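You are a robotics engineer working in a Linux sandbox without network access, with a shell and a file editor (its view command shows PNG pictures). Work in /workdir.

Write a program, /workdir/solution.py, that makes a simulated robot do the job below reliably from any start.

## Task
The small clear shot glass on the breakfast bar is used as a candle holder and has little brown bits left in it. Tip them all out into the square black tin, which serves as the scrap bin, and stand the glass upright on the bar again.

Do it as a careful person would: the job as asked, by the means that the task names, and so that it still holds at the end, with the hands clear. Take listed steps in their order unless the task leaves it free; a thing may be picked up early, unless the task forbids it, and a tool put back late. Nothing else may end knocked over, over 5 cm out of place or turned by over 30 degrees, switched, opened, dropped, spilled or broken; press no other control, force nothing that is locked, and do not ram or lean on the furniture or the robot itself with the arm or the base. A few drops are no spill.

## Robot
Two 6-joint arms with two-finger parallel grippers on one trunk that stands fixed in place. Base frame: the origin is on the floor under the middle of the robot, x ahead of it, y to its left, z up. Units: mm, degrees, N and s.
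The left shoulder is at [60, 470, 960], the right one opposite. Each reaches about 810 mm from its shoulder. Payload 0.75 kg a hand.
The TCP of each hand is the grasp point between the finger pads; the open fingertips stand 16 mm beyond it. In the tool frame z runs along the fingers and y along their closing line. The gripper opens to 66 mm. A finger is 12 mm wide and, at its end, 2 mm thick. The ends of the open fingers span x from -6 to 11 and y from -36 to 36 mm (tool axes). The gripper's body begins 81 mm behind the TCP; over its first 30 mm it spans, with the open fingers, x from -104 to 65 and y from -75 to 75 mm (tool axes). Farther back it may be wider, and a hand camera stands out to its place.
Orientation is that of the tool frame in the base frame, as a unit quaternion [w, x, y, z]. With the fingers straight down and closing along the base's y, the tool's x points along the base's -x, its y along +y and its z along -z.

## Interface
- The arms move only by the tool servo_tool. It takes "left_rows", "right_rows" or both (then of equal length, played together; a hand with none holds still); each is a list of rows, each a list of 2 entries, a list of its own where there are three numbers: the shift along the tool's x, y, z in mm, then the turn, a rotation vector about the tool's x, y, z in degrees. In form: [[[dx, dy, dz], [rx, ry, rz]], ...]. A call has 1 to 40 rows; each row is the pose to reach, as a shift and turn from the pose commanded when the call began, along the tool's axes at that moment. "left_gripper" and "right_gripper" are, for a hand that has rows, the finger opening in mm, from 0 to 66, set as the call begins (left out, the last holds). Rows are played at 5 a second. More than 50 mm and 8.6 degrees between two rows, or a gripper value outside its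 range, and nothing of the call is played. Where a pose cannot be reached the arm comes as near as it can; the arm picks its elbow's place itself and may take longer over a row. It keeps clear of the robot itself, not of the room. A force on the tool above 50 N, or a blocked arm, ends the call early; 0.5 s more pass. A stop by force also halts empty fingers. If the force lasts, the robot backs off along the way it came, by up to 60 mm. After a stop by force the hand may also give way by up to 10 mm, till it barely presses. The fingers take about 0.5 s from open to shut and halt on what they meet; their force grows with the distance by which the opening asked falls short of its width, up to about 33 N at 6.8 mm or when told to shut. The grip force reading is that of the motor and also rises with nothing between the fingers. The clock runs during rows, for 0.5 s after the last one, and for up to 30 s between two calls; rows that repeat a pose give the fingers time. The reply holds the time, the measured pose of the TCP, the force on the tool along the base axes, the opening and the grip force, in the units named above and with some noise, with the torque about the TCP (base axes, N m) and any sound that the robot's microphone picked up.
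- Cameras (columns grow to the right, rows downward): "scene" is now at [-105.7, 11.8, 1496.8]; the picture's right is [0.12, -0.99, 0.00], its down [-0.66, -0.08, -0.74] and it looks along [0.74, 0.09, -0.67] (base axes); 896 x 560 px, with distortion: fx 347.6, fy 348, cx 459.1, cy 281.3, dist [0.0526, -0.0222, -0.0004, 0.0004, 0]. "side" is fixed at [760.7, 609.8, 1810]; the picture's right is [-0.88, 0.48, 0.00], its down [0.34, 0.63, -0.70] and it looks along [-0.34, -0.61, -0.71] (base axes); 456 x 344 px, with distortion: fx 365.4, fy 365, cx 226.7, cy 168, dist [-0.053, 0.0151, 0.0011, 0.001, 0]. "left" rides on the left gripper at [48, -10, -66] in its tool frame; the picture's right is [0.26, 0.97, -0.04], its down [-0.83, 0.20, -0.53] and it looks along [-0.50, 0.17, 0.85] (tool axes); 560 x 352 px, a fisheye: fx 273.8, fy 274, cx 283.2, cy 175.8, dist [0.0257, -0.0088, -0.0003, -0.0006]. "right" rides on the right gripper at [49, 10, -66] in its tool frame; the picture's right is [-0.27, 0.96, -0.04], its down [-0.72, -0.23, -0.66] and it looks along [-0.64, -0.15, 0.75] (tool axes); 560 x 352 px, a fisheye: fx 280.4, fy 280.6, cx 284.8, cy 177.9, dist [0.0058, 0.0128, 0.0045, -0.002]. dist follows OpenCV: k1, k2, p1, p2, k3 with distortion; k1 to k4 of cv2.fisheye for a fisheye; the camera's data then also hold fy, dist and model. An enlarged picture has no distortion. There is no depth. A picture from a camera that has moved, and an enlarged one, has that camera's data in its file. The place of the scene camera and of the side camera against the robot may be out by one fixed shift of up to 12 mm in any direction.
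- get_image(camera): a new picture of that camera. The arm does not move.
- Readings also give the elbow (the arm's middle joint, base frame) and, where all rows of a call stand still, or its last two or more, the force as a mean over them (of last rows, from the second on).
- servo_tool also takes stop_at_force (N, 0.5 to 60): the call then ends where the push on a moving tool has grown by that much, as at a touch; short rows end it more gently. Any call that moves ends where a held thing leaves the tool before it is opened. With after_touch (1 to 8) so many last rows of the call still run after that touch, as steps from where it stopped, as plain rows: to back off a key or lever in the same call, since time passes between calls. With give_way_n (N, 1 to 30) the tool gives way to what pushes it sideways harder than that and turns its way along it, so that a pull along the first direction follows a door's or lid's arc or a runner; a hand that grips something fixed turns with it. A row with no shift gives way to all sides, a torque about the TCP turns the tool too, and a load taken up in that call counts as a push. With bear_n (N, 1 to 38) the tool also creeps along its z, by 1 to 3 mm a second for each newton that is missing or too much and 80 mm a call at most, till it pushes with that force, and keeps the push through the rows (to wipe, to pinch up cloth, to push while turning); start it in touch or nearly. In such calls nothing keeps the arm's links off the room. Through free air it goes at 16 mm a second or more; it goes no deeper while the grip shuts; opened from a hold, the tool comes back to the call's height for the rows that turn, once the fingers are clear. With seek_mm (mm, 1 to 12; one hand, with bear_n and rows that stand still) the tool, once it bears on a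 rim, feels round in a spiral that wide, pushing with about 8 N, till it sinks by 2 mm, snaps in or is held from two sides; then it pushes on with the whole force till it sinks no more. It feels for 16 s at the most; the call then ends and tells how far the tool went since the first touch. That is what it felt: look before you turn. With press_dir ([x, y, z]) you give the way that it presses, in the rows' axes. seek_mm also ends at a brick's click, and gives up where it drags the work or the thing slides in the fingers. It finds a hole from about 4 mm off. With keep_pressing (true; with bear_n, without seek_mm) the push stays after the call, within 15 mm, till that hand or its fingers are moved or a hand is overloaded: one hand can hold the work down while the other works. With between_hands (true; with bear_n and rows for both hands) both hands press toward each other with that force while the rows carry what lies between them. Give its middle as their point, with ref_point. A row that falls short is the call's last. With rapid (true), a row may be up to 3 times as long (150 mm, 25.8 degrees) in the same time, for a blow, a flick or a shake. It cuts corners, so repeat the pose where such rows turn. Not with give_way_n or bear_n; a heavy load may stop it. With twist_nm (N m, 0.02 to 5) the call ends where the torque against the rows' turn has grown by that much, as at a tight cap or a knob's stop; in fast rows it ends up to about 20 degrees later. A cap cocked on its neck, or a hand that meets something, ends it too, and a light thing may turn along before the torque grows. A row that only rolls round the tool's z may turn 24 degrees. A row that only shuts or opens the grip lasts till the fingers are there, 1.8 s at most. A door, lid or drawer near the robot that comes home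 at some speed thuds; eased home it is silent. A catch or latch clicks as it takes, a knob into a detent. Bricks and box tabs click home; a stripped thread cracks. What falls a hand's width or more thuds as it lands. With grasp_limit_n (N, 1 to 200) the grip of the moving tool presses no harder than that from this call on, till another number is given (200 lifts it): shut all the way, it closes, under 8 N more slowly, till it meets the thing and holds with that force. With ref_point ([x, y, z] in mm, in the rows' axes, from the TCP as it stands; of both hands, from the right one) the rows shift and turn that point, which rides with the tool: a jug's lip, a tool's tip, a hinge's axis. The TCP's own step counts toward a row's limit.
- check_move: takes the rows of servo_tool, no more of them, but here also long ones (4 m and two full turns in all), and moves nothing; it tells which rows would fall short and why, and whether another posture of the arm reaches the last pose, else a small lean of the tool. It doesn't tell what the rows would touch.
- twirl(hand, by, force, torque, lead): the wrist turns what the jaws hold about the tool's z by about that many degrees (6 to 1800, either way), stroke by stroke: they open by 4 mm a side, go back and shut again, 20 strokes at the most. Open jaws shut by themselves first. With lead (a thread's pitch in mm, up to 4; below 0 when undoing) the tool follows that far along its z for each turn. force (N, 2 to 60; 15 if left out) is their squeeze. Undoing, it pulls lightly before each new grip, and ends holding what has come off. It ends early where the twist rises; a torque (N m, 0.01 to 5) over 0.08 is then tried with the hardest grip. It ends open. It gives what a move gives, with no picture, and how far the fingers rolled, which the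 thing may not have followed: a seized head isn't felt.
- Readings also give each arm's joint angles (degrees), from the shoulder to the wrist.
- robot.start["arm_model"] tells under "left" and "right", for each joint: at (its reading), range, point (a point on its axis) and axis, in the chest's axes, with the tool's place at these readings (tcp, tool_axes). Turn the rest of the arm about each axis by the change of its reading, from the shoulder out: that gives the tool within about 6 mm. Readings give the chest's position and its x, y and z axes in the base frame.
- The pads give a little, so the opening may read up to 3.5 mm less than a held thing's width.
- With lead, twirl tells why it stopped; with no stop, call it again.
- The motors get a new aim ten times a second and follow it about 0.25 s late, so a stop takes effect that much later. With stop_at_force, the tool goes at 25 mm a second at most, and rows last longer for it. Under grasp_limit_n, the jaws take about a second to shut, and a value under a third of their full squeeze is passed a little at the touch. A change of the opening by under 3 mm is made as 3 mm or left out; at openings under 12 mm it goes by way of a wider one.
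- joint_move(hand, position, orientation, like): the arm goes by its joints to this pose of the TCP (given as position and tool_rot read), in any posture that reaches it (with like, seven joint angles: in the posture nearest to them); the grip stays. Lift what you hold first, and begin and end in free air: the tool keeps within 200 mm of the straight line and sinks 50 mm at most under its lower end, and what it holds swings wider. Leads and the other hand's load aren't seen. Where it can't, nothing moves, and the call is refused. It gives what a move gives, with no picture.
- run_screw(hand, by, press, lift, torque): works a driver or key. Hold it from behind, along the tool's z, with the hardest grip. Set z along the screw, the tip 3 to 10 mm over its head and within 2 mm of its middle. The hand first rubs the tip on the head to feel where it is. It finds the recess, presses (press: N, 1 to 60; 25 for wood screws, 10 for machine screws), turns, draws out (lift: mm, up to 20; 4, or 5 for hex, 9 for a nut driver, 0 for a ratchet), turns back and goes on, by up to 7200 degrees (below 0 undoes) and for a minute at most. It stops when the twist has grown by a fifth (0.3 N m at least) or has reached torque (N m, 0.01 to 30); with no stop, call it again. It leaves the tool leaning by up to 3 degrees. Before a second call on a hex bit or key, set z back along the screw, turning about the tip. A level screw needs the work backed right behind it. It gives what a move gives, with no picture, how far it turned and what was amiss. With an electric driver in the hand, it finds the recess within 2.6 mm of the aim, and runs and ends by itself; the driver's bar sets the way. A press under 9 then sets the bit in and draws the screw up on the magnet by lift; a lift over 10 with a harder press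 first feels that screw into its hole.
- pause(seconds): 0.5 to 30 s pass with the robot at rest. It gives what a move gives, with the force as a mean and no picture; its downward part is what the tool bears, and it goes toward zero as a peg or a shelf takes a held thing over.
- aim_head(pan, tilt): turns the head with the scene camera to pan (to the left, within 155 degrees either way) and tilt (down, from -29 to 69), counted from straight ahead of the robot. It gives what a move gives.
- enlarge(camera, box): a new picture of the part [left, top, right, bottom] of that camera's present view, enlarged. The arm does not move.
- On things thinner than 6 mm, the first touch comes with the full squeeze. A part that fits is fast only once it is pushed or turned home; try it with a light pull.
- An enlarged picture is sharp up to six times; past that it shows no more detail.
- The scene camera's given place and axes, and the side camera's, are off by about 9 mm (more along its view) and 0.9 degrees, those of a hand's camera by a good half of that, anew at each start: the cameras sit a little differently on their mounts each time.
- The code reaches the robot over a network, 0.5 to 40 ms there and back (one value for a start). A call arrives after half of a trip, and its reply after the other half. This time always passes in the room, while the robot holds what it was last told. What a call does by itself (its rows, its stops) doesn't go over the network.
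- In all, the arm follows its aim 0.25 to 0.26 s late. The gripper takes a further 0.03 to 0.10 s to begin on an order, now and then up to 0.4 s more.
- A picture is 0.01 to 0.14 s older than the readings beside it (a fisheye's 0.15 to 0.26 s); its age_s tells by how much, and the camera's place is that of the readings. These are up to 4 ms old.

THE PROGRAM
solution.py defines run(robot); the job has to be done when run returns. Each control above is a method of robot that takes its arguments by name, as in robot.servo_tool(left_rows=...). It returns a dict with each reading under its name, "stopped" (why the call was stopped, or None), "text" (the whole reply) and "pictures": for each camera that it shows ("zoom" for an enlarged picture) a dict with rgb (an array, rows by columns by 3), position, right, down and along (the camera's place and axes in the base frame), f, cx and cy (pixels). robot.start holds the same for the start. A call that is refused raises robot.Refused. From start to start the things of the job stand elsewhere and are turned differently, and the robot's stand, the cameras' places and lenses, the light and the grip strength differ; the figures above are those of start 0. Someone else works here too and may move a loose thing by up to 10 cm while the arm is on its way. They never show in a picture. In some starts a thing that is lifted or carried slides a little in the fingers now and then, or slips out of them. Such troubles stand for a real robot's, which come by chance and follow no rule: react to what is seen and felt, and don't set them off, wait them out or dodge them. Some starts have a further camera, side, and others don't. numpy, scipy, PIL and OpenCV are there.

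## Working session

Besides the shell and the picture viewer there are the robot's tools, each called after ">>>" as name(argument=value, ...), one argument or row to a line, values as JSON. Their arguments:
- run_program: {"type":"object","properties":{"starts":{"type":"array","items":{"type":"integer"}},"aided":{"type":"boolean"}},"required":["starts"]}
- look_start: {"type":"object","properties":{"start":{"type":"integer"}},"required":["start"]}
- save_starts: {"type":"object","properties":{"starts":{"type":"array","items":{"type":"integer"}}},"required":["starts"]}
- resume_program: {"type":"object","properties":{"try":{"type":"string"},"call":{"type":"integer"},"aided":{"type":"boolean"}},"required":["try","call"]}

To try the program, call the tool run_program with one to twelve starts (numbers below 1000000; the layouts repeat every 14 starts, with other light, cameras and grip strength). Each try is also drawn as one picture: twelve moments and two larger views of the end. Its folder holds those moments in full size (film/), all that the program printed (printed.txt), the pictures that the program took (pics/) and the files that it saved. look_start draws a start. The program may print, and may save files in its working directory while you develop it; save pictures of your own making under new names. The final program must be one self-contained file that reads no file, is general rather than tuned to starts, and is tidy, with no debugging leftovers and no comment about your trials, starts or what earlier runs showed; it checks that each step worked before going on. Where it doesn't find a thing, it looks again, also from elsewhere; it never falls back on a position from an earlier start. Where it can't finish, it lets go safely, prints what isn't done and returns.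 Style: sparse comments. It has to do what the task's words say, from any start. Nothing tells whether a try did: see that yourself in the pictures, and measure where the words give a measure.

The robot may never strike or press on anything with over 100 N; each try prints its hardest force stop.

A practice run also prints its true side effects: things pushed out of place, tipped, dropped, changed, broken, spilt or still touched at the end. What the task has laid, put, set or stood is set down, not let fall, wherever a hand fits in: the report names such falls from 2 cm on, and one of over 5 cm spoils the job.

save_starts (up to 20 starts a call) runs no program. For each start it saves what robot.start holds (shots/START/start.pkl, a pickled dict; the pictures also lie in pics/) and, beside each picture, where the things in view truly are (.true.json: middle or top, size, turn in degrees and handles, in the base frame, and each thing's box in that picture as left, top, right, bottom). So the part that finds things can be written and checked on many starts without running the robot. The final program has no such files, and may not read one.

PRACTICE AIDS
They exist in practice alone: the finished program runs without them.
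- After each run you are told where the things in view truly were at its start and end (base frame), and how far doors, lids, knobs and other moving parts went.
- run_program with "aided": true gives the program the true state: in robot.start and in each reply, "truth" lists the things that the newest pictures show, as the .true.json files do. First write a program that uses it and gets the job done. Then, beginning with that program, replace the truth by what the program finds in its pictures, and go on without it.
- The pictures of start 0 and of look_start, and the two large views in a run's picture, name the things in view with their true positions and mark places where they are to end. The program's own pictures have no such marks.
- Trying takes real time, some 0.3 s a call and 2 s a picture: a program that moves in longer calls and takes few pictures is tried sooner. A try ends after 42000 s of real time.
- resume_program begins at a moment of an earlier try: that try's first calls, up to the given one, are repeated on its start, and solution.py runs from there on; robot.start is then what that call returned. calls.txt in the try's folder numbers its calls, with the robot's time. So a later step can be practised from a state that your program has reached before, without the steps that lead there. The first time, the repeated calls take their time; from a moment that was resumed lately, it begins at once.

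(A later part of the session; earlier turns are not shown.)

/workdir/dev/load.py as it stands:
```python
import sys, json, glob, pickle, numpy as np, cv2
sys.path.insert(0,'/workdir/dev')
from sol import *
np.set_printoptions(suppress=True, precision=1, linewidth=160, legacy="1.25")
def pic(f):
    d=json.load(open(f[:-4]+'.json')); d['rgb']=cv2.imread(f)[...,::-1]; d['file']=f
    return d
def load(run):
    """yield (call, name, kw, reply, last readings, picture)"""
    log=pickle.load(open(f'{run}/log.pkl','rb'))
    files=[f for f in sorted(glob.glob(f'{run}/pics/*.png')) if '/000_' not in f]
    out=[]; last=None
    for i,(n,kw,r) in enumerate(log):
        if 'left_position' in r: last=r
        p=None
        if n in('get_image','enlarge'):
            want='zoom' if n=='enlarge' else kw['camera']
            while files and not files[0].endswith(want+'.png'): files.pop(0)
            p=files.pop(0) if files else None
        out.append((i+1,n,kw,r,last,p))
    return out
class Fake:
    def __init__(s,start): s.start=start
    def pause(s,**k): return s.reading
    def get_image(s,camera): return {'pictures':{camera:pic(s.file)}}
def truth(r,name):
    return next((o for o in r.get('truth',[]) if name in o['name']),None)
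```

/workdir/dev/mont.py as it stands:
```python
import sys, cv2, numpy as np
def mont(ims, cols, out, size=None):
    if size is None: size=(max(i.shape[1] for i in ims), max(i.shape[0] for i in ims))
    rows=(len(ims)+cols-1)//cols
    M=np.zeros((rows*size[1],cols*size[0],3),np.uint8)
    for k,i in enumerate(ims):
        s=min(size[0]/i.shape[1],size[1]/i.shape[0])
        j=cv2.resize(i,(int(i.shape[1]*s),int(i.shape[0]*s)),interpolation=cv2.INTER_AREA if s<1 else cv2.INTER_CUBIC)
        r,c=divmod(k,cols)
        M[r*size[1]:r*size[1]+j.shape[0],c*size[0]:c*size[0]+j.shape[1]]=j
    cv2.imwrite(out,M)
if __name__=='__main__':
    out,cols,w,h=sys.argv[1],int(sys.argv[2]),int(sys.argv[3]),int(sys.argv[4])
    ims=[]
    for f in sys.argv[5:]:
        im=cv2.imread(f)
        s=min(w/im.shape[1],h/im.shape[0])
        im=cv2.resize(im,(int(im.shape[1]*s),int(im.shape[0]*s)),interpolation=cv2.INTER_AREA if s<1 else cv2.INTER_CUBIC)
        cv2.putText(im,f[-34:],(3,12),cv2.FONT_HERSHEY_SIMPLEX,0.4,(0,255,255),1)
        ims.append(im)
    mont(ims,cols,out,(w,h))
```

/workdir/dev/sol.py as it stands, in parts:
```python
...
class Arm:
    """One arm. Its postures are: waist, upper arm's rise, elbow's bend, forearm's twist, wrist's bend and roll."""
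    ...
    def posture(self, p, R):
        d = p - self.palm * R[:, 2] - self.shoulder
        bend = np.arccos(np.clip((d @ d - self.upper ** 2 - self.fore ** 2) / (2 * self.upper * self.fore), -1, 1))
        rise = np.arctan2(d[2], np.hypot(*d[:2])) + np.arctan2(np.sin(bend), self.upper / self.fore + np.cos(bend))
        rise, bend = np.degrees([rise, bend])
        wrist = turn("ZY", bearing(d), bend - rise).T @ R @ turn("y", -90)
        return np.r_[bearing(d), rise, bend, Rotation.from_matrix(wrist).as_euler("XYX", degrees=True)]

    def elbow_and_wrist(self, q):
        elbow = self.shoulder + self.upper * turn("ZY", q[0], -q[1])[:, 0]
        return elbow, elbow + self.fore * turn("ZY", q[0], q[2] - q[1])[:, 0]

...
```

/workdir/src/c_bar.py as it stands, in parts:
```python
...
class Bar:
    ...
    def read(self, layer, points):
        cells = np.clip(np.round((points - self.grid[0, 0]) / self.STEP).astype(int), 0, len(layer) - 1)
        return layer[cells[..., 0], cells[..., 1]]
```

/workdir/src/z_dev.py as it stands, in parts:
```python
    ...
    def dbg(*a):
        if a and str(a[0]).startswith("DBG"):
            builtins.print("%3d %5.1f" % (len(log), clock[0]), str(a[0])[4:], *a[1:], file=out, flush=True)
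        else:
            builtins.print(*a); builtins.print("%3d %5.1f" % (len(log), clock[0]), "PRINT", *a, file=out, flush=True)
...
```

>>> run_program(
  starts=[2,3,5,14,15,16,17,18,19,20,21,22],
  aided=true,
)

```text
start 2: the program ran to its end; ended at 174 s after 111 calls; force stops 0; side effects: none; picture: runs/011_start2/film.png
truly, at the start (base frame, mm): shot glass middle [661.0, -147.0, 951.0], turned -27.0 degrees; brownie tin middle [371.0, 165.0, 943.0], turned 104.0 degrees; coffee mill crank middle [367.0, 583.0, 985.0], turned to 0.0 degrees (shut 0.0, open 360.0); grounds drawer middle [450.0, 491.0, 945.0], slid to 0.0 (shut 0.0, open 77.0); bean ramekin middle [522.0, 283.0, 946.0], turned -39.0 degrees; apple middle [619.0, 622.0, 966.0], turned -41.0 degrees; water jug middle [667.0, 342.0, 997.0], turned 174.0 degrees; fruit bowl middle [660.0, 634.0, 959.0], turned -44.0 degrees
truly, at the end (base frame, mm): shot glass middle [503.0, -24.0, 951.0], turned -11.0 degrees; brownie tin middle [371.0, 165.0, 943.0], turned 104.0 degrees
truly, parts that move: coffee mill crank turns from 0 (shut) to 360 (open) degrees: 0 at the start, 0 to 0 on the way, 0 at the end; grounds drawer slides from 0 (shut) to 77 (open) mm: 0 at the start, 0 to 0 on the way, 0 at the end
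Done: the bits are tipped into the tin and the glass stands on the bar.

start 3: the program ran to its end; ended at 105 s after 73 calls; force stops 0; side effects: none; picture: runs/011_start3/film.png
truly, at the start (base frame, mm): shot glass middle [377.0, -586.0, 973.0], turned 102.0 degrees; brownie tin middle [365.0, -142.0, 966.0], turned -171.0 degrees; teaspoon middle [519.0, -308.0, 949.0], turned 13.0 degrees
truly, at the end (base frame, mm): shot glass middle [380.0, -588.0, 973.0], turned 103.0 degrees; brownie tin middle [365.0, -142.0, 966.0], turned -171.0 degrees; strawberry middle [572.0, -539.0, 965.0], turned -174.0 degrees; strawberry middle [587.0, -512.0, 965.0], turned 114.0 degrees; berry bowl middle [598.0, -536.0, 969.0], turned -102.0 degrees; strawberry middle [592.0, -562.0, 965.0], turned -102.0 degrees; teaspoon middle [519.0, -308.0, 949.0], turned 13.0 degrees; strawberry middle [617.0, -519.0, 965.0], turned 42.0 degrees; strawberry middle [620.0, -549.0, 965.0], turned -30.0 degrees; tealight middle [410.0, -762.0, 953.0], turned -133.0 degrees
truly, parts that move: grounds drawer slides from 0 (shut) to 78 (open) mm: 0 at the start, 0 to 0 on the way, 0 at the end; coffee mill crank turns from 0 (shut) to 360 (open) degrees: 0 at the start, 0 to 0 on the way, 0 at the end
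Done: the bits are tipped into the tin and the glass stands on the bar.

start 5: the program ran to its end; ended at 113 s after 77 calls; force stops 0; side effects: none; picture: runs/011_start5/film.png
truly, at the start (base frame, mm): shot glass middle [730.0, -347.0, 898.0], turned -79.0 degrees; brownie tin middle [458.0, -134.0, 891.0], turned -146.0 degrees; coffee mill crank middle [482.0, 288.0, 930.0], turned to 0.0 degrees (shut 0.0, open 360.0)
truly, at the end (base frame, mm): shot glass middle [731.0, -344.0, 898.0], turned -67.0 degrees; brownie tin middle [458.0, -134.0, 891.0], turned -146.0 degrees; coffee mill crank middle [482.0, 288.0, 930.0], turned to 0.0 degrees (shut 0.0, open 360.0)
truly, parts that move: coffee mill crank turns from 0 (shut) to 360 (open) degrees: 0 at the start, 0 to 0 on the way, 0 at the end; grounds drawer slides from 0 (shut) to 72 (open) mm: 0 at the start, 0 to 0 on the way, 0 at the end
Done: the bits are tipped into the tin and the glass stands on the bar.

start 14: the program ran to its end; ended at 128 s after 88 calls; force stops 0; side effects: none; picture: runs/011_start14/film.png
truly, at the start (base frame, mm): shot glass middle [755.0, -309.0, 997.0], turned -163.0 degrees; brownie tin middle [442.0, -69.0, 989.0], turned -11.0 degrees; coffee mill crank middle [340.0, 416.0, 1033.0], turned to 0.0 degrees (shut 0.0, open 360.0); grounds drawer middle [434.0, 327.0, 991.0], slid to 0.0 (shut 0.0, open 80.0); apple middle [599.0, 477.0, 1013.0], turned -38.0 degrees; bean ramekin middle [457.0, 198.0, 992.0], turned -31.0 degrees; fruit bowl middle [641.0, 492.0, 1006.0], turned -40.0 degrees; orange middle [650.0, 535.0, 1016.0]; apple middle [676.0, 466.0, 1011.0], turned -40.0 degrees
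truly, at the end (base frame, mm): shot glass middle [755.0, -307.0, 997.0], turned -156.0 degrees; brownie tin middle [442.0, -69.0, 989.0], turned -11.0 degrees; coffee mill crank middle [340.0, 416.0, 1033.0], turned to 0.0 degrees (shut 0.0, open 360.0); grounds drawer middle [434.0, 327.0, 991.0], slid to 0.0 (shut 0.0, open 80.0); apple middle [599.0, 477.0, 1013.0], turned -38.0 degrees; bean ramekin middle [457.0, 198.0, 992.0], turned -31.0 degrees; fruit bowl middle [641.0, 492.0, 1006.0], turned -40.0 degrees; orange middle [650.0, 535.0, 1016.0]; apple middle [676.0, 466.0, 1011.0], turned -40.0 degrees
truly, parts that move: coffee mill crank turns from 0 (shut) to 360 (open) degrees: 0 at the start, 0 to 0 on the way, 0 at the end; grounds drawer slides from 0 (shut) to 80 (open) mm: 0 at the start, 0 to 0 on the way, 0 at the end
Done: the bits are tipped into the tin and the glass stands on the bar.

start 15: the program ran to its end; ended at 204 s after 135 calls; force stops 0; side effects: none; picture: runs/011_start15/film.png
truly, at the start (base frame, mm): shot glass middle [729.0, -227.0, 889.0], turned 104.0 degrees; brownie tin middle [695.0, 172.0, 882.0], turned 20.0 degrees
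truly, at the end (base frame, mm): shot glass middle [639.0, -16.0, 889.0], turned 103.0 degrees; brownie tin middle [697.0, 174.0, 882.0], turned 19.0 degrees
truly, parts that move: grounds drawer slides from 0 (shut) to 71 (open) mm: 0 at the start, 0 to 0 on the way, 0 at the end; coffee mill crank turns from 0 (shut) to 360 (open) degrees: 0 at the start, 0 to 0 on the way, 0 at the end
Done: the bits are tipped into the tin and the glass stands on the bar.

start 16: the program ran to its end; ended at 183 s after 125 calls; force stops 1, the hardest at 50 N; side effects: none; picture: runs/011_start16/film.png
truly, at the start (base frame, mm): shot glass middle [661.0, -147.0, 951.0], turned -27.0 degrees; brownie tin middle [371.0, 165.0, 943.0], turned 104.0 degrees; coffee mill crank middle [367.0, 583.0, 985.0], turned to 0.0 degrees (shut 0.0, open 360.0); grounds drawer middle [450.0, 491.0, 945.0], slid to 0.0 (shut 0.0, open 77.0); bean ramekin middle [522.0, 283.0, 946.0], turned -39.0 degrees; apple middle [619.0, 622.0, 966.0], turned -41.0 degrees; water jug middle [667.0, 342.0, 997.0], turned 174.0 degrees; fruit bowl middle [660.0, 634.0, 959.0], turned -44.0 degrees
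truly, at the end (base frame, mm): shot glass middle [506.0, -25.0, 951.0], turned -20.0 degrees; brownie tin middle [371.0, 165.0, 943.0], turned 104.0 degrees
truly, parts that move: coffee mill crank turns from 0 (shut) to 360 (open) degrees: 0 at the start, 0 to 0 on the way, 0 at the end; grounds drawer slides from 0 (shut) to 77 (open) mm: 0 at the start, 0 to 0 on the way, 0 at the end
Not done: the left arm was stopped on its way

start 17: the program ran to its end; ended at 151 s after 110 calls; force stops 0; side effects: none; picture: runs/011_start17/film.png
truly, at the start (base frame, mm): shot glass middle [377.0, -586.0, 973.0], turned 102.0 degrees; brownie tin middle [365.0, -142.0, 966.0], turned -171.0 degrees; teaspoon middle [519.0, -308.0, 949.0], turned 13.0 degrees
truly, at the end (base frame, mm): shot glass middle [378.0, -584.0, 973.0], turned 103.0 degrees; brownie tin middle [365.0, -142.0, 966.0], turned -171.0 degrees; strawberry middle [572.0, -539.0, 965.0], turned -174.0 degrees; strawberry middle [587.0, -512.0, 965.0], turned 114.0 degrees; teaspoon middle [519.0, -308.0, 949.0], turned 13.0 degrees; berry bowl middle [598.0, -536.0, 969.0], turned -102.0 degrees; strawberry middle [592.0, -562.0, 965.0], turned -102.0 degrees; strawberry middle [617.0, -519.0, 965.0], turned 42.0 degrees; strawberry middle [620.0, -549.0, 965.0], turned -30.0 degrees; tealight middle [410.0, -762.0, 953.0], turned -133.0 degrees
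truly, parts that move: grounds drawer slides from 0 (shut) to 78 (open) mm: 0 at the start, 0 to 0 on the way, 0 at the end; coffee mill crank turns from 0 (shut) to 360 (open) degrees: 0 at the start, 0 to 0 on the way, 0 at the end
Done: the bits are tipped into the tin and the glass stands on the bar.

start 18: the program ran to its end; ended at 109 s after 69 calls; force stops 0; side effects: none; picture: runs/011_start18/film.png
truly, at the start (base frame, mm): shot glass middle [529.0, 454.0, 899.0], turned -96.0 degrees; brownie tin middle [367.0, 641.0, 892.0], turned 144.0 degrees; tealight middle [663.0, 393.0, 880.0], turned 150.0 degrees
truly, at the end (base frame, mm): shot glass middle [533.0, 447.0, 899.0], turned -110.0 degrees; brownie tin middle [367.0, 641.0, 892.0], turned 144.0 degrees
truly, parts that move: grounds drawer slides from 0 (shut) to 72 (open) mm: 0 at the start, 0 to 0 on the way, 0 at the end
Done: the bits are tipped into the tin and the glass stands on the bar.

start 19: the program ran to its end; ended at 107 s after 69 calls; force stops 0; side effects: none; picture: runs/011_start19/film.png
truly, at the start (base frame, mm): shot glass middle [730.0, -347.0, 898.0], turned -79.0 degrees; brownie tin middle [458.0, -133.0, 891.0], turned -146.0 degrees; coffee mill crank middle [482.0, 288.0, 930.0], turned to 0.0 degrees (shut 0.0, open 360.0)
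truly, at the end (base frame, mm): shot glass middle [729.0, -343.0, 898.0], turned -67.0 degrees; brownie tin middle [458.0, -133.0, 891.0], turned -146.0 degrees; coffee mill crank middle [482.0, 288.0, 930.0], turned to 0.0 degrees (shut 0.0, open 360.0)
truly, parts that move: coffee mill crank turns from 0 (shut) to 360 (open) degrees: 0 at the start, 0 to 0 on the way, 0 at the end; grounds drawer slides from 0 (shut) to 72 (open) mm: 0 at the start, 0 to 0 on the way, 0 at the end
Done: the bits are tipped into the tin and the glass stands on the bar.

start 20: the program ran to its end; ended at 108 s after 76 calls; force stops 0; side effects: none; picture: runs/011_start20/film.png
truly, at the start (base frame, mm): shot glass middle [618.0, -372.0, 988.0], turned -155.0 degrees; brownie tin middle [524.0, -60.0, 980.0], turned 96.0 degrees; tealight middle [585.0, -583.0, 967.0], turned -43.0 degrees
truly, at the end (base frame, mm): shot glass middle [621.0, -371.0, 988.0], turned -156.0 degrees; brownie tin middle [524.0, -60.0, 980.0], turned 96.0 degrees
truly, parts that move: grounds drawer slides from 0 (shut) to 79 (open) mm: 0 at the start, 0 to 0 on the way, 0 at the end; coffee mill crank turns from 0 (shut) to 360 (open) degrees: 0 at the start, 0 to 0 on the way, 0 at the end
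Done: the bits are tipped into the tin and the glass stands on the bar.

start 21: the program ran to its end; ended at 165 s after 110 calls; force stops 0; side effects: none; picture: runs/011_start21/film.png
truly, at the start (base frame, mm): shot glass middle [552.0, -494.0, 991.0], turned -111.0 degrees; brownie tin middle [495.0, -15.0, 983.0], turned -22.0 degrees; tealight middle [538.0, -588.0, 970.0], turned 99.0 degrees
truly, at the end (base frame, mm): shot glass middle [553.0, -494.0, 991.0], turned -100.0 degrees; brownie tin middle [495.0, -15.0, 983.0], turned -22.0 degrees; tealight middle [538.0, -588.0, 970.0], turned 99.0 degrees
truly, parts that move: grounds drawer slides from 0 (shut) to 79 (open) mm: 0 at the start, 0 to 0 on the way, 0 at the end; coffee mill crank turns from 0 (shut) to 360 (open) degrees: 0 at the start, 0 to 0 on the way, 0 at the end
Done: the bits are tipped into the tin and the glass stands on the bar.

start 22: the program ran to its end; ended at 115 s after 71 calls; force stops 0; side effects: none; picture: runs/011_start22/film.png
truly, at the start (base frame, mm): shot glass middle [727.0, -199.0, 904.0], turned -72.0 degrees; brownie tin middle [524.0, -22.0, 897.0], turned -42.0 degrees; coffee mill crank middle [485.0, 446.0, 936.0], turned to 0.0 degrees (shut 0.0, open 360.0); grounds drawer middle [557.0, 355.0, 898.0], slid to 0.0 (shut 0.0, open 72.0)
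truly, at the end (base frame, mm): shot glass middle [728.0, -197.0, 904.0], turned -77.0 degrees; brownie tin middle [522.0, -16.0, 897.0], turned -43.0 degrees; coffee mill crank middle [485.0, 446.0, 936.0], turned to 0.0 degrees (shut 0.0, open 360.0); grounds drawer middle [557.0, 355.0, 898.0], slid to 0.0 (shut 0.0, open 72.0)
truly, parts that move: coffee mill crank turns from 0 (shut) to 360 (open) degrees: 0 at the start, 0 to 0 on the way, 0 at the end; grounds drawer slides from 0 (shut) to 72 (open) mm: 0 at the start, 0 to 0 on the way, 0 at the end
Done: the bits are tipped into the tin and the glass stands on the bar.
```

```bash
cd /workdir && grep -H "PROBLEM\|MOVED\|TEXT" runs/011_*/dbg.txt | cut -c6-210 | awk -F: '{c[$1]++; if (c[$1]<7) print}'; grep "plan" runs/011_start16/dbg.txt;  grep -B12 -m1 TEXT runs/011_start16/dbg.txt | grep -v sight| cut -c1-130; for s in 15 22; do echo; grep -B12 -m1 MOVED runs/011_start$s/dbg.txt | cut -c1-130; done
```

```text
011_start15/dbg.txt:111 165.4 MOVED brownie tin [695. 172.] [697. 174.]
011_start16/dbg.txt: 37  48.6 PROBLEM the glass cannot be tipped over the tin in this grip
011_start16/dbg.txt:117 172.7 TEXT stops so far: 1, the hardest at 50 N
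011_start16/dbg.txt:117 172.7 TEXT stopped in row 11 (left hand): the force on the tool passed its limit at 50 N (the readings are from after the stop); the commanded pose is now the measured one
011_start16/dbg.txt:117 172.7 PROBLEM the left arm was stopped on its way
011_start16/dbg.txt:118 174.0 TEXT left hand out of reach, approached as far as the arm can: row 4 (row 4: joint 3 at its end (1 is at the shoulder); short by 10.0 mm and 3.0 degrees)
011_start16/dbg.txt:118 174.0 TEXT stops so far: 1, the hardest at 50 N
011_start17/dbg.txt: 29  33.9 PROBLEM the glass slid in the fingers
011_start2/dbg.txt: 35  46.8 PROBLEM the glass cannot be tipped over the tin in this grip
011_start21/dbg.txt: 21  24.8 PROBLEM the glass is no longer under the hand
011_start21/dbg.txt: 42  58.0 PROBLEM the glass is no longer under the hand
  2   0.0 plan 4.8 right 39 -22 None
  9  19.5 plan 4.9 right 39 -22 None
 55  73.4 plan 2.5 left 45 45 None
 59  89.5 plan 2.4 left 45 45 None
101 152.6 hold [ 16.1   1.2 -16.6] 1.0 38.9 lag [-1.7 -0.5 -1.5] foot 32
103 153.8    true [505.0, -26.0] [935.0, 993.0] 1
103 153.8 hold [ 16.1   1.3 -16.3] 1.0 38.9 lag [-0.6 -0.  -1. ] foot 15
107 159.4 down -6 -1.1
108 160.5 down -3 -0.9
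109 161.6 down 0 1.2
110 162.7 down 3 3.5
111 163.8 down 6 6.6
112 163.8    true [506.0, -25.0] [922.0, 980.0] 1
112 163.8 hold [ 16.    0.9 -16.2] 1.0 38.9 lag [1.4 0.6 6.6] foot 1
116 170.1    true [506.0, -25.0] [923.0, 979.0] 0
117 172.7 TEXT stops so far: 1, the hardest at 50 N

101 135.8 hold [ 16.5   0.3 -13. ] 0.97 35.5 lag [ 0.2 -0.   4. ] foot 59
101 135.8 tin below [667. 157. 857.] 42 0.61 was [711. 172. 857.] 20 dist 192
103 137.8    true [678.0, 81.0] [934.0, 987.0] 1
103 137.8 hold [ 16.3   0.2 -13. ] 0.97 35.5 lag [0.3 2.3 5.6] foot 73
103 137.8 tin below [693. 175. 857.] 22 0.88 was [711. 172. 857.] 20 dist 92
105 139.7    true [723.0, 165.0] [924.0, 978.0] 1
105 139.7 hold [ 16.4   0.  -13.4] 0.98 35.5 lag [-0.7 -0.  -3.8] foot 64
105 139.7 tin below [698. 178. 857.] 22 0.95 was [693. 175. 857.] 22 dist 35
105 139.7 pour 2.5 [14, 36] [85, 88, 89, 88, 86, 83, 83, 84, 84, 82, 79, 79, 80, 80, 81, 84, 90, 95, 101]
107 147.0 lag [-1.2 -0.4 -8. ] 35.5
108 155.4 lag [-4.  -9.  -2.5] 34.7
111 165.4    true [721.0, 170.0] [902.0, 964.0] 11
111 165.4 MOVED brownie tin [695. 172.] [697. 174.]
```

View /workdir/runs/011_start16/film.png

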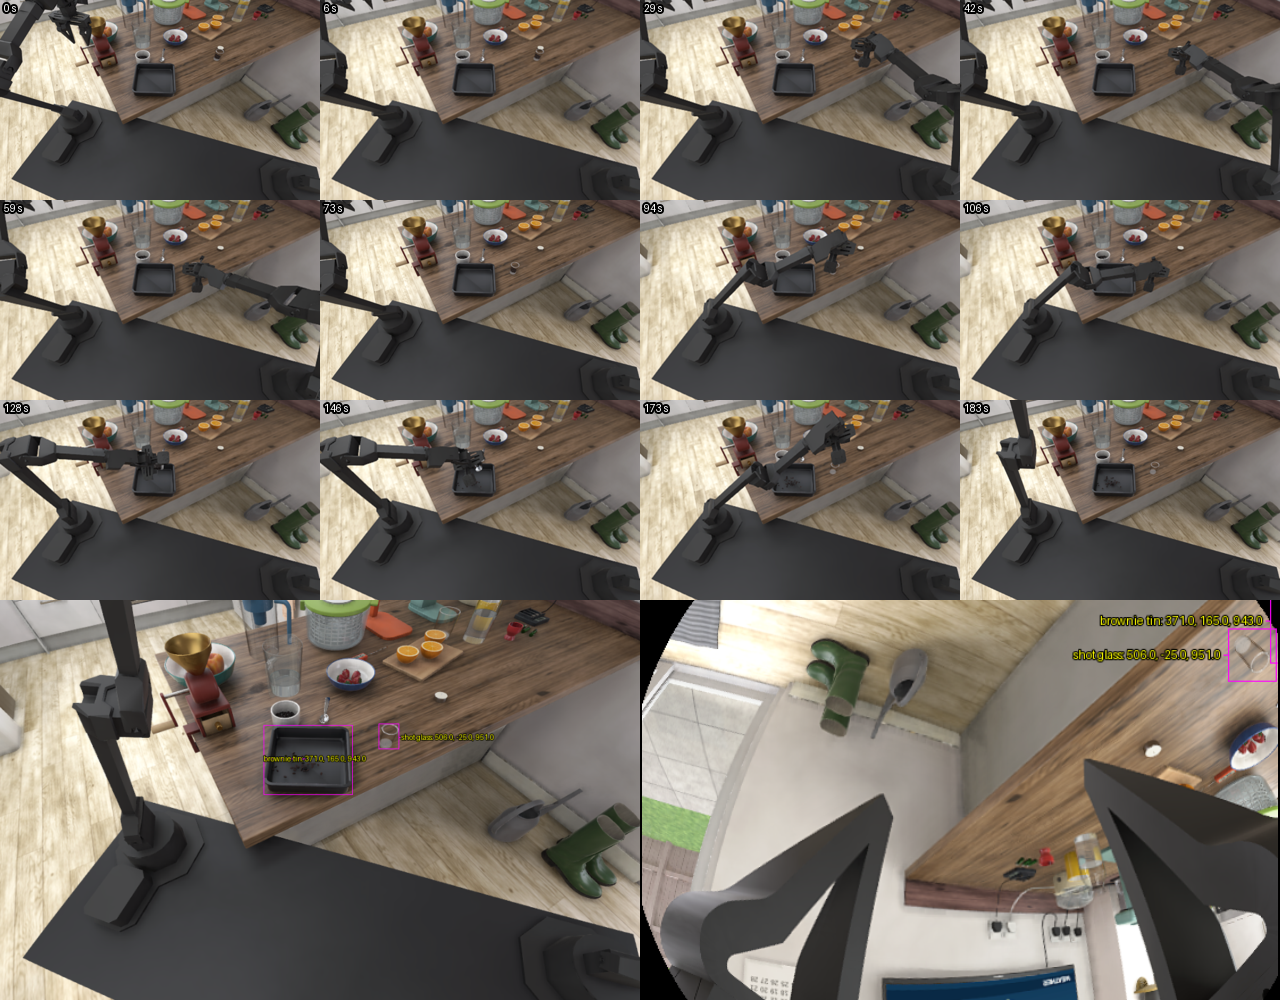

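```bash
cd /workdir && python3 - <<'E'
import pickle
log=pickle.load(open('runs/011_start16/log.pkl','rb'))
for i,(n,kw,r) in enumerate(log):
    if i>=111 and 'left_position' in r: print(i+1,n,len(kw.get('left_rows',[])), r['left_position'], r['left_joint angles'], r['left_ft_force'], r['stopped'] and r['stopped'][:40])
E
tail -14 runs/011_start16/dbg.txt | cut -c1-200 | grep -v "stops so"; grep -A12 -m1 " pour" runs/011_start22/dbg.txt | cut -c1-130; grep -A3 -m1 MOVED runs/011_start15/dbg.txt;  grep -B6 PROBLEM runs/011_start21/dbg.txt | cut -c1-130; grep -B9 -m1 PROBLEM runs/011_start2/dbg.txt | cut -c1-130; grep -c MOVED runs/01*/dbg.txt | grep -v ":0"; grep -h "true \[" runs/011_start21/dbg.txt | cut -c18-60 | uniq | head -4
```

```text
113 servo_tool 3 [508.5, -21.1, 956.9] [57.7, 52.7, 0.0, 36.6, -39.5, 66.9, -116.9] [-14.8, 24.2, -6.0] None
114 servo_tool 13 [500.1, -9.5, 1051.0] [57.8, 55.8, 0.0, 12.2, -36.2, 83.6, -130.2] [1.5, -1.9, -7.6] None
115 pause 0 [500.1, -9.5, 1051.0] [57.8, 55.8, 0.0, 12.2, -36.2, 83.6, -130.2] [1.3, -1.2, -6.8] None
117 servo_tool 40 [458.4, 15.8, 1119.8] [57.8, 50.8, 0.0, 4.2, -28.7, 96.6, -109.7] [20.0, -34.7, 29.4] stopped in row 11 (left hand): the force
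118 servo_tool 37 [443.1, 22.9, 1156.4] [57.9, 46.6, 0.0, 4.3, -26.2, 98.0, -101.7] [4.7, -7.2, -3.3] None
119 servo_tool 35 [416.7, 45.9, 1213.9] [57.9, 40.1, 0.0, 3.6, -23.0, 101.6, -90.9] [7.9, -14.2, 4.0] None
120 servo_tool 32 [393.8, 66.8, 1255.8] [57.8, 35.1, 0.0, 3.2, -20.4, 104.2, -82.9] [14.6, -22.2, 19.4] None
121 servo_tool 30 [378.7, 85.2, 1296.0] [57.7, 30.4, 0.0, 3.4, -19.2, 104.0, -80.1] [-2.5, 2.9, -15.3] None
122 servo_tool 29 [355.6, 105.6, 1323.8] [57.7, 26.6, 0.0, 2.7, -16.7, 106.6, -72.2] [11.6, -16.9, 21.3] None
123 servo_tool 26 [335.7, 128.2, 1353.9] [57.6, 22.4, 0.0, 2.5, -15.1, 107.8, -66.8] [8.8, -11.9, 14.6] None
124 servo_tool 25 [311.2, 153.1, 1381.3] [57.4, 17.9, 0.0, 2.6, -12.7, 109.6, -58.6] [-0.8, 2.0, -18.3] None
125 servo_tool 23 [291.9, 174.8, 1398.3] [57.4, 14.0, 0.0, 3.6, -11.2, 111.2, -53.7] [4.3, -4.1, 9.6] None
121 177.8 PROBLEM the left arm was stopped on its way
122 179.1 TEXT left hand out of reach, approached as far as the arm can: row 4 (row 4: joint 3 at its end (1 is at the shoulder); short by 8.0 mm and 3.0 degrees)
122 179.1 PROBLEM the left arm was stopped on its way
123 180.2 TEXT left hand out of reach, approached as far as the arm can: row 3 (row 3: joint 3 at its end (1 is at the shoulder); short by 8.0 mm and 3.0 degrees)
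123 180.2 PROBLEM the left arm was stopped on its way
124 181.6 TEXT left hand out of reach, approached as far as the arm can: row 4 (row 4: joint 3 at its end (1 is at the shoulder); short by 8.0 mm and 3.0 degrees)
124 181.6 PROBLEM the left arm was stopped on its way
125 182.7 TEXT left hand out of reach, approached as far as the arm can: row 3 (row 3: joint 3 at its end (1 is at the shoulder); short by 9.0 mm and 2.0 degrees)
125 182.7 PROBLEM the left arm was stopped on its way
125 182.7 PRINT Not done: the left arm was stopped on its way
 43  56.0 pour 2.5 [-14, 36] [84, 87, 88, 88, 87, 85, 83, 84, 83, 82, 79, 77, 78, 80, 88, 98, 107, 115, 124]
 45  63.4 lag [-1.3  0.6 -0.5] 34.7
 47  73.3 lag [ 0.9 -1.9 -2.4] 34.7
 50  83.3 hold [ 17.4  -0.1 -15.5] 1.0 34.7 lag [ 1.2 -1.   0.7] foot 55
 50  83.3 floor 0.0 [0.02 0.   1.  ] [-0.01  0.    1.  ]
 52  84.8 hold [ 17.6  -0.1 -15. ] 1.0 34.7 lag [-0.  -0.4 -1.3] foot 65
 54  86.6 hold [ 17.4  -0.2 -15.3] 1.0 34.7 lag [ 0.1 -0.2  2.5] foot 69
 56  88.8 hold [ 17.3  -0.1 -15.3] 1.0 34.7 lag [0.8 0.1 1.6] foot 46
 58  91.0 hold [ 18.   -0.3 -15.4] 1.0 34.7 lag [ 0.3 -0.   2.7] foot 19
 60  93.3 down -6 -0.1
 61  95.2 down -3 -1.5
 62  96.6 down 0 1.6
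 63  98.1 down 3 4.7
111 165.4 MOVED brownie tin [695. 172.] [697. 174.]
111 165.4 hold [ 17.6   1.1 -20.1] 0.55 33.1 lag [ -2.3   1.5 -15.3] foot 44
111 165.4 floor 0.001 [-0.08 -0.02  1.  ] [ 0.02 -0.01  1.  ]
115 168.4    true [722.0, 170.0] [920.0, 983.0] 12
 18  21.8    true [552.0, -494.0] [962.0, 1020.0] 0
 18  21.8 sight [ 553.2 -495.5 1017.6] 1.0 0.95 1.06
 18  21.8 pick 48 glass [ 553.2 -495.5 1017.4] 1.062 miss [  0.9  -1.8 -47.5] lag [-0.9  1.1 -0.8]
 21  24.8    true [552.0, -494.0] [962.0, 1020.0] 0
 21  24.8 sight [ 553.5 -496.5 1017.4] 0.22 0.98 1.072
 21  24.8 sight [ 572.8 -476.2 1017.4] 0.04 0.2 0.709
 21  24.8 PROBLEM the glass is no longer under the hand
--
 35  51.5 pick 80 glass [ 553.4 -494.5 1017.9] 1.057 miss [ -0.3  -0.3 -80.5] lag [ 0.8 -0.3 -0.3]
 38  54.1    true [552.0, -494.0] [962.0, 1020.0] 0
 38  54.1 sight [ 553.3 -495.5 1017.9] 1.0 1.0 1.058
 38  54.1 pick 48 glass [ 553.3 -495.5 1017.8] 1.058 miss [  0.4  -0.9 -47.5] lag [-0.4 -0.1 -0.6]
 42  58.0    true [552.0, -494.0] [962.0, 1020.0] 0
 42  58.0 sight [ 553.5 -496.5 1017.8] 0.23 0.98 1.059
 42  58.0 PROBLEM the glass is no longer under the hand
 28  39.1    true [661.0, -147.0] [922.0, 980.0] 1
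 28  39.1 hold [ 16.5   0.6 -15.2] 1.0 37.9 lag [ 0.5 -0.3 -1.7] foot 1
 31  42.0    true [662.0, -146.0] [941.0, 998.0] 0
 31  42.0 hold [ 16.4   0.3 -14.9] 0.98 37.9 lag [1.5 0.3 3.5] foot 19
 33  43.9    true [598.0, -75.0] [943.0, 1000.0] 1
 33  43.9 hold [ 16.6   0.4 -14.8] 1.0 37.9 lag [ 1.4 -1.4  5.1] foot 21
 35  46.8    true [502.0, -27.0] [944.0, 1002.0] 1
 35  46.8 hold [ 16.1   0.4 -15.1] 1.0 37.9 lag [-1.6 -1.3  1.5] foot 23
 35  46.8 tin below [363. 204. 922.] 21 0.85 was [386. 161. 922.] 14 dist 218
 35  46.8 PROBLEM the glass cannot be tipped over the tin in this grip
runs/011_start15/dbg.txt:1
 [552.0, -494.0] [962.0, 1020.0] 0
 [553.0, -493.0] [962.0, 1020.0] 0
 [554.0, -494.0] [978.0, 1037.0] 0
 [550.0, -396.0] [979.0, 1038.0] 1
```

```bash
cd /workdir && python3 - <<'E'
import pickle,sys
sys.path.insert(0,'dev')
from load import *
log=pickle.load(open('runs/011_start16/log.pkl','rb'))
arm=Arm(Fake(pickle.load(open('runs/011_start16/start.pkl','rb'))),'left')
print(arm.upper,arm.fore,arm.palm, arm.robot.start['arm_model']['left']['range'])
for i,(n,kw,r) in enumerate(log):
    if (i<2 or 54<=i<=66) and n=='servo_tool' and 'left_rows' in kw:
        arm.read(r); q=arm.posture(arm.p,arm.R)
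        print(i+1,len(kw.get('left_rows',[])), r['left_position'], r['left_joint angles'], q, r['left_elbow'], arm.elbow_and_wrist(q)[0])
E
cat > dev/t9.py <<'E'
import glob,re,sys,numpy as np
rows=[]
for f in sum((glob.glob(f'runs/{a}*/dbg.txt') for a in sys.argv[1:]),[]):
    n=int(re.search(r'start(\d+)',f).group(1))
    import json
    T=[o for o in json.load(open(f'shots/{n%14+14}/pics/000_scene.true.json'))['things'] if o['name']=='brownie tin'][0]['centre'][:2]
    for l in open(f):
        m=re.search(r'^\s*(\d+).*tin below \[(.*?)\] \S+ (\S+) was .* dist (\d+)',l)
        if m: rows.append((int(m[4]),float(m[3]),np.linalg.norm(np.array(m[2].split(),float)[:2]-T),n,int(m[1])))
rows=np.array(rows)
for a,b in((0,60),(60,110),(110,160),(160,210),(210,300)):
    r=rows[(rows[:,0]>=a)&(rows[:,0]<b)]; g=r[r[:,1]>=.62]
    print(a,b,len(r),len(g),np.percentile(g[:,2],[50,90,100]).round(), g[np.argsort(-g[:,2])[:3]].round(2).tolist())
E
python3 dev/t9.py 009 010 011
```

```text
305.86613084812126 300.0702251140555 199.80873354285586 [[-175.0, 175.0], [-104.0, 70.0], [0.0, 0.0], [2.0, 178.0], [-175.0, 175.0], [-105.0, 126.0], [-175.0, 175.0]]
56 17 [203.2, 234.6, 1269.0] [59.2, -21.8, 0.0, 73.9, -0.7, 99.6, 0.4] [-59.3 100.6  62.7   0.8  99.6  -0.5] [31.0, 518.1, 1261.0] [  31.3  518.1 1260.8]
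57 38 [476.2, 8.8, 1086.5] [58.8, 40.9, 0.0, 33.7, -36.6, 78.7, -126.4] [-58.8  38.   22.7  36.6  78.6 126.3] [184.9, 264.0, 1148.2] [ 184.9  263.9 1148.5]
60 4 [495.3, -1.3, 1073.5] [57.8, 51.4, 0.0, 16.4, -36.2, 83.5, -130.4] [-57.8  27.6   5.8  36.2  83.3 130.2] [205.1, 239.9, 1101.0] [ 204.4  240.5 1101.8]
63 4 [505.2, -13.1, 1043.4] [57.5, 54.6, 0.0, 16.5, -36.3, 80.1, -127.9] [-57.5  24.2   5.4  36.2  80.2 127.9] [210.0, 235.1, 1084.9] [ 209.7  234.6 1085.6]
64 2 [505.5, -13.9, 1031.1] [57.5, 54.6, 0.0, 18.7, -36.3, 79.3, -126.8] [-57.5  24.4   7.8  36.3  79.1 126.6] [210.0, 235.1, 1084.9] [ 209.5  234.9 1086.4]
67 5 [509.1, -18.5, 998.5] [57.4, 53.7, 0.0, 26.5, -36.9, 73.9, -123.0] [-57.4  25.2  15.5  36.8  73.8 123. ] [209.1, 237.0, 1089.7] [ 209.3  236.8 1090.2]
0 60 41 39 [ 9. 16. 95.] [[59.0, 0.98, 95.38, 11.0, 51.0], [35.0, 0.78, 20.0, 32.0, 42.0], [35.0, 0.84, 17.2, 18.0, 42.0]]
60 110 14 13 [ 9. 13. 15.] [[102.0, 0.75, 14.87, 22.0, 41.0], [81.0, 0.79, 13.15, 13.0, 34.0], [68.0, 0.81, 13.0, 18.0, 40.0]]
110 160 12 10 [ 9. 20. 24.] [[144.0, 0.96, 24.35, 18.0, 38.0], [140.0, 0.74, 18.97, 12.0, 83.0], [128.0, 0.97, 13.0, 16.0, 86.0]]
160 210 23 16 [19. 37. 73.] [[193.0, 0.96, 73.25, 21.0, 72.0], [200.0, 0.77, 41.79, 11.0, 45.0], [206.0, 0.83, 31.4, 12.0, 81.0]]
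210 300 25 14 [33. 83. 98.] [[220.0, 0.69, 98.27, 16.0, 37.0], [254.0, 0.81, 84.31, 3.0, 32.0], [263.0, 0.68, 81.22, 22.0, 35.0]]
```

```bash
cd /workdir && grep "tin\| pour" runs/010_start11/dbg.txt | cut -c1-130; cat > dev/pic.py <<'E'
import sys
sys.path.insert(0,'/workdir/dev')
from load import load
import glob
for a in sys.argv[1:]:
    r,s,c=a.split(':'); L=load(glob.glob(f'runs/{r}_start{s}')[0])
    print(next(x[5] for x in L[int(c)-1:] if x[5]) if int(c)>0 else [x[5] for x in L if x[5]][int(c)])
E
python3 dev/mont.py /tmp/m.png 3 520 330 $(python3 dev/pic.py 010:11:49 010:11:51 010:11:53 011:21:72 011:2:35 011:3:32)
```

```text
  0   0.0 truetin [465.  15.]
  4   5.5 map tin [449.  14. 884.] 76 0.971 glass [ 740. -247.  937.] shift [0. 0. 0.]
 11  20.3 map tin [480.  13. 872.] 76 0.971 glass [ 771. -248.  925.] shift [ 31.  -1. -12.]
 37  46.5 map tin [481.   4. 871.] 76 0.971 glass [ 771. -257.  924.] shift [ 32. -10. -13.]
 45  53.5 tin below [450.  54. 871.] 74 0.77 was [481.   4. 871.] 76 dist 200
 47  56.6 tin below [466.  22. 871.] 76 0.81 was [450.  54. 871.] 74 dist 166
 49  58.8 tin below [467.  22. 871.] 76 0.87 was [466.  22. 871.] 76 dist 142
 51  60.7 tin below [512. -68. 871.] 94 0.98 was [467.  22. 871.] 76 dist 59
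 53  62.4 tin below [465.  20. 871.] 68 0.65 was [512. -68. 871.] 94 dist 37
 55  64.2 tin below [475.  19. 871.] 76 0.73 was [465.  20. 871.] 68 dist 14
 55  64.2 pour 2.4 [22, 36] [87, 90, 91, 90, 89, 86, 83, 84, 84, 83, 80, 78, 79, 80, 81, 89, 97, 105, 112]
 88 128.9 PRINT Done: the bits are tipped into the tin and the glass stands on the bar.
```

View /tmp/m.png

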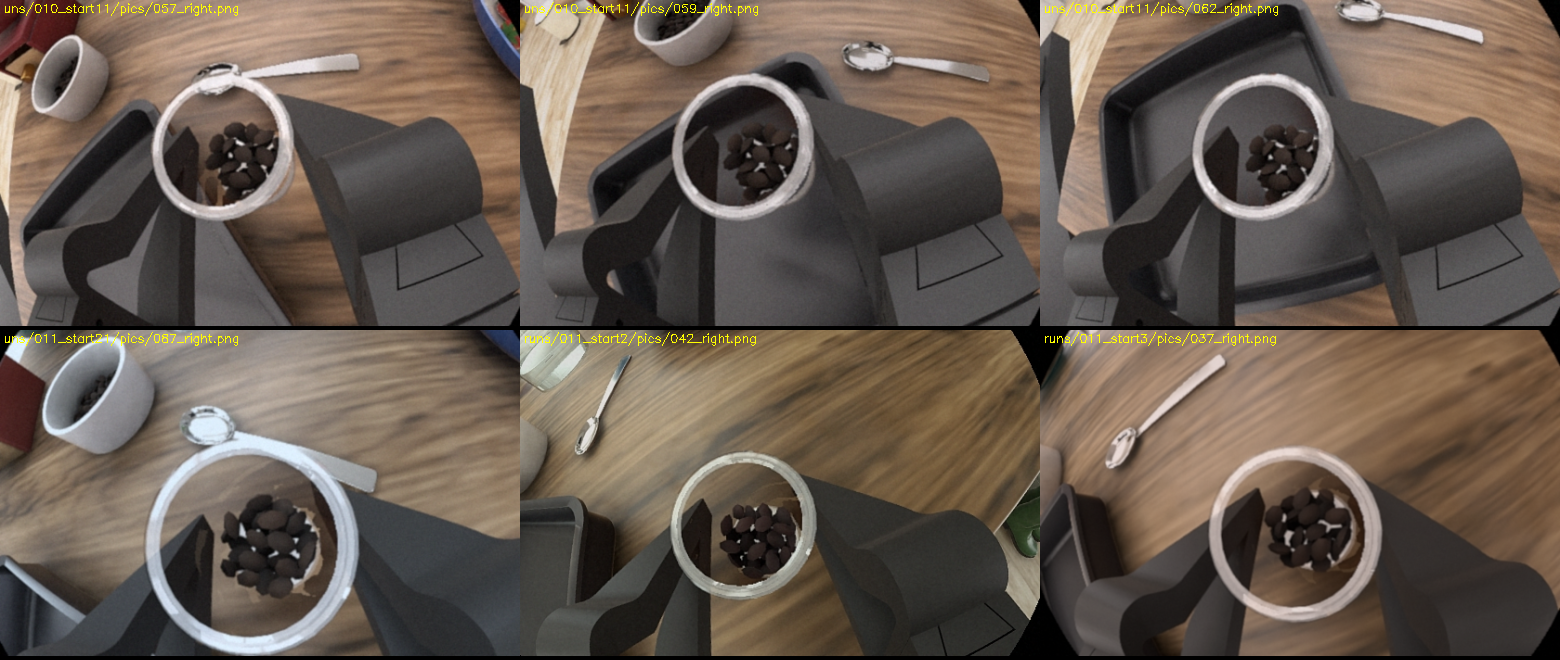

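```bash
cd /workdir && cat > dev/holds.py <<'E'
import glob,re,sys,numpy as np
for f in sorted(sum((glob.glob(f'runs/{a}*/dbg.txt') for a in sys.argv[1:]),[])):
    out=[];last=None;tilt='?'
    for l in open(f):
        if ' pour ' in l: out.append('POUR')
        if ' pick 0' in l: last=None
        m=re.search(r'true \[.*\] \[.*\] (\d+)',l)
        if m: tilt=m[1]
        m=re.search(r'^\s*\d+\s+(\S+) hold \[(.*?)\] (\S+) (\S+)',l)
        if m:
            r=np.array(m[2].split(),float)
            if last is None or np.linalg.norm(r-last)>2:
                out.append(('|' if last is None else '')+f'{float(m[1]):.0f}s({r[0]:.0f},{r[2]:.0f} w{m[4]} t{tilt})'); last=r
    print(f[5:-8],*out)
E
python3 dev/holds.py 009 010 011
```

```text
009_start0 |42s(18,-15 w40.3 t1) POUR
009_start1 |58s(19,-19 w34.6 t0) |132s(18,-14 w35.0 t0) POUR
009_start12 |36s(19,-17 w36.4 t1) 39s(4,-8 w37.4 t2) |84s(20,-18 w36.5 t0) 92s(19,-20 w34.9 t5) 106s(18,-24 w34.4 t3) POUR
009_start4 |45s(17,-19 w35.5 t4) POUR
010_start10 |29s(19,-16 w34.2 t0) POUR
010_start11 |48s(16,-14 w35.6 t1) POUR
010_start13 |30s(17,-19 w33.9 t0) POUR
010_start2
010_start26 |32s(21,-18 w35.8 t2) POUR 76s(24,-29 w33.0 t5)
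010_start3
010_start32 |48s(18,-18 w35.5 t5) POUR 86s(24,-30 w33.0 t5)
010_start5
010_start6 |30s(18,-22 w38.4 t0) POUR
010_start7 |56s(20,-20 w39.4 t0) 66s(20,-25 w38.2 t2) POUR 99s(20,-30 w36.6 t6) 104s(20,-34 w35.9 t9) 106s(20,-36 w35.5 t9)
010_start8 |50s(14,-15 w35.2 t0) POUR 86s(13,-20 w34.1 t5)
010_start9 |31s(18,-20 w33.5 t1) POUR
011_start14 |45s(18,-18 w39.9 t0) 49s(19,-22 w38.7 t5) POUR
011_start15 |53s(15,-17 w35.1 t1) |130s(16,-13 w35.5 t0) POUR 165s(18,-20 w33.1 t11) 168s(18,-25 w33.1 t12)
011_start16 |42s(16,-15 w38.5 t1) |113s(16,-16 w39.2 t1) POUR
011_start17 |30s(16,-22 w37.2 t0) 34s(2,-15 w39.0 t0) 37s(2,-13 w39.0 t0) |81s(18,-20 w38.8 t0) POUR 120s(26,-21 w38.0 t8) 128s(26,-25 w37.6 t4) 139s(25,-27 w37.6 t0)
011_start18 |46s(16,-21 w35.1 t5) POUR
011_start19 |37s(17,-20 w34.6 t4) POUR
011_start2 |39s(16,-15 w37.9 t1) |106s(17,-19 w38.1 t2) POUR
011_start20 |39s(20,-20 w39.1 t0) POUR
011_start21 |90s(20,-18 w39.7 t0) POUR
011_start22 |45s(17,-15 w34.7 t0) POUR
011_start3 |34s(18,-20 w38.7 t0) POUR
011_start5 |45s(19,-20 w34.3 t3) POUR 84s(20,-23 w33.8 t2)
```

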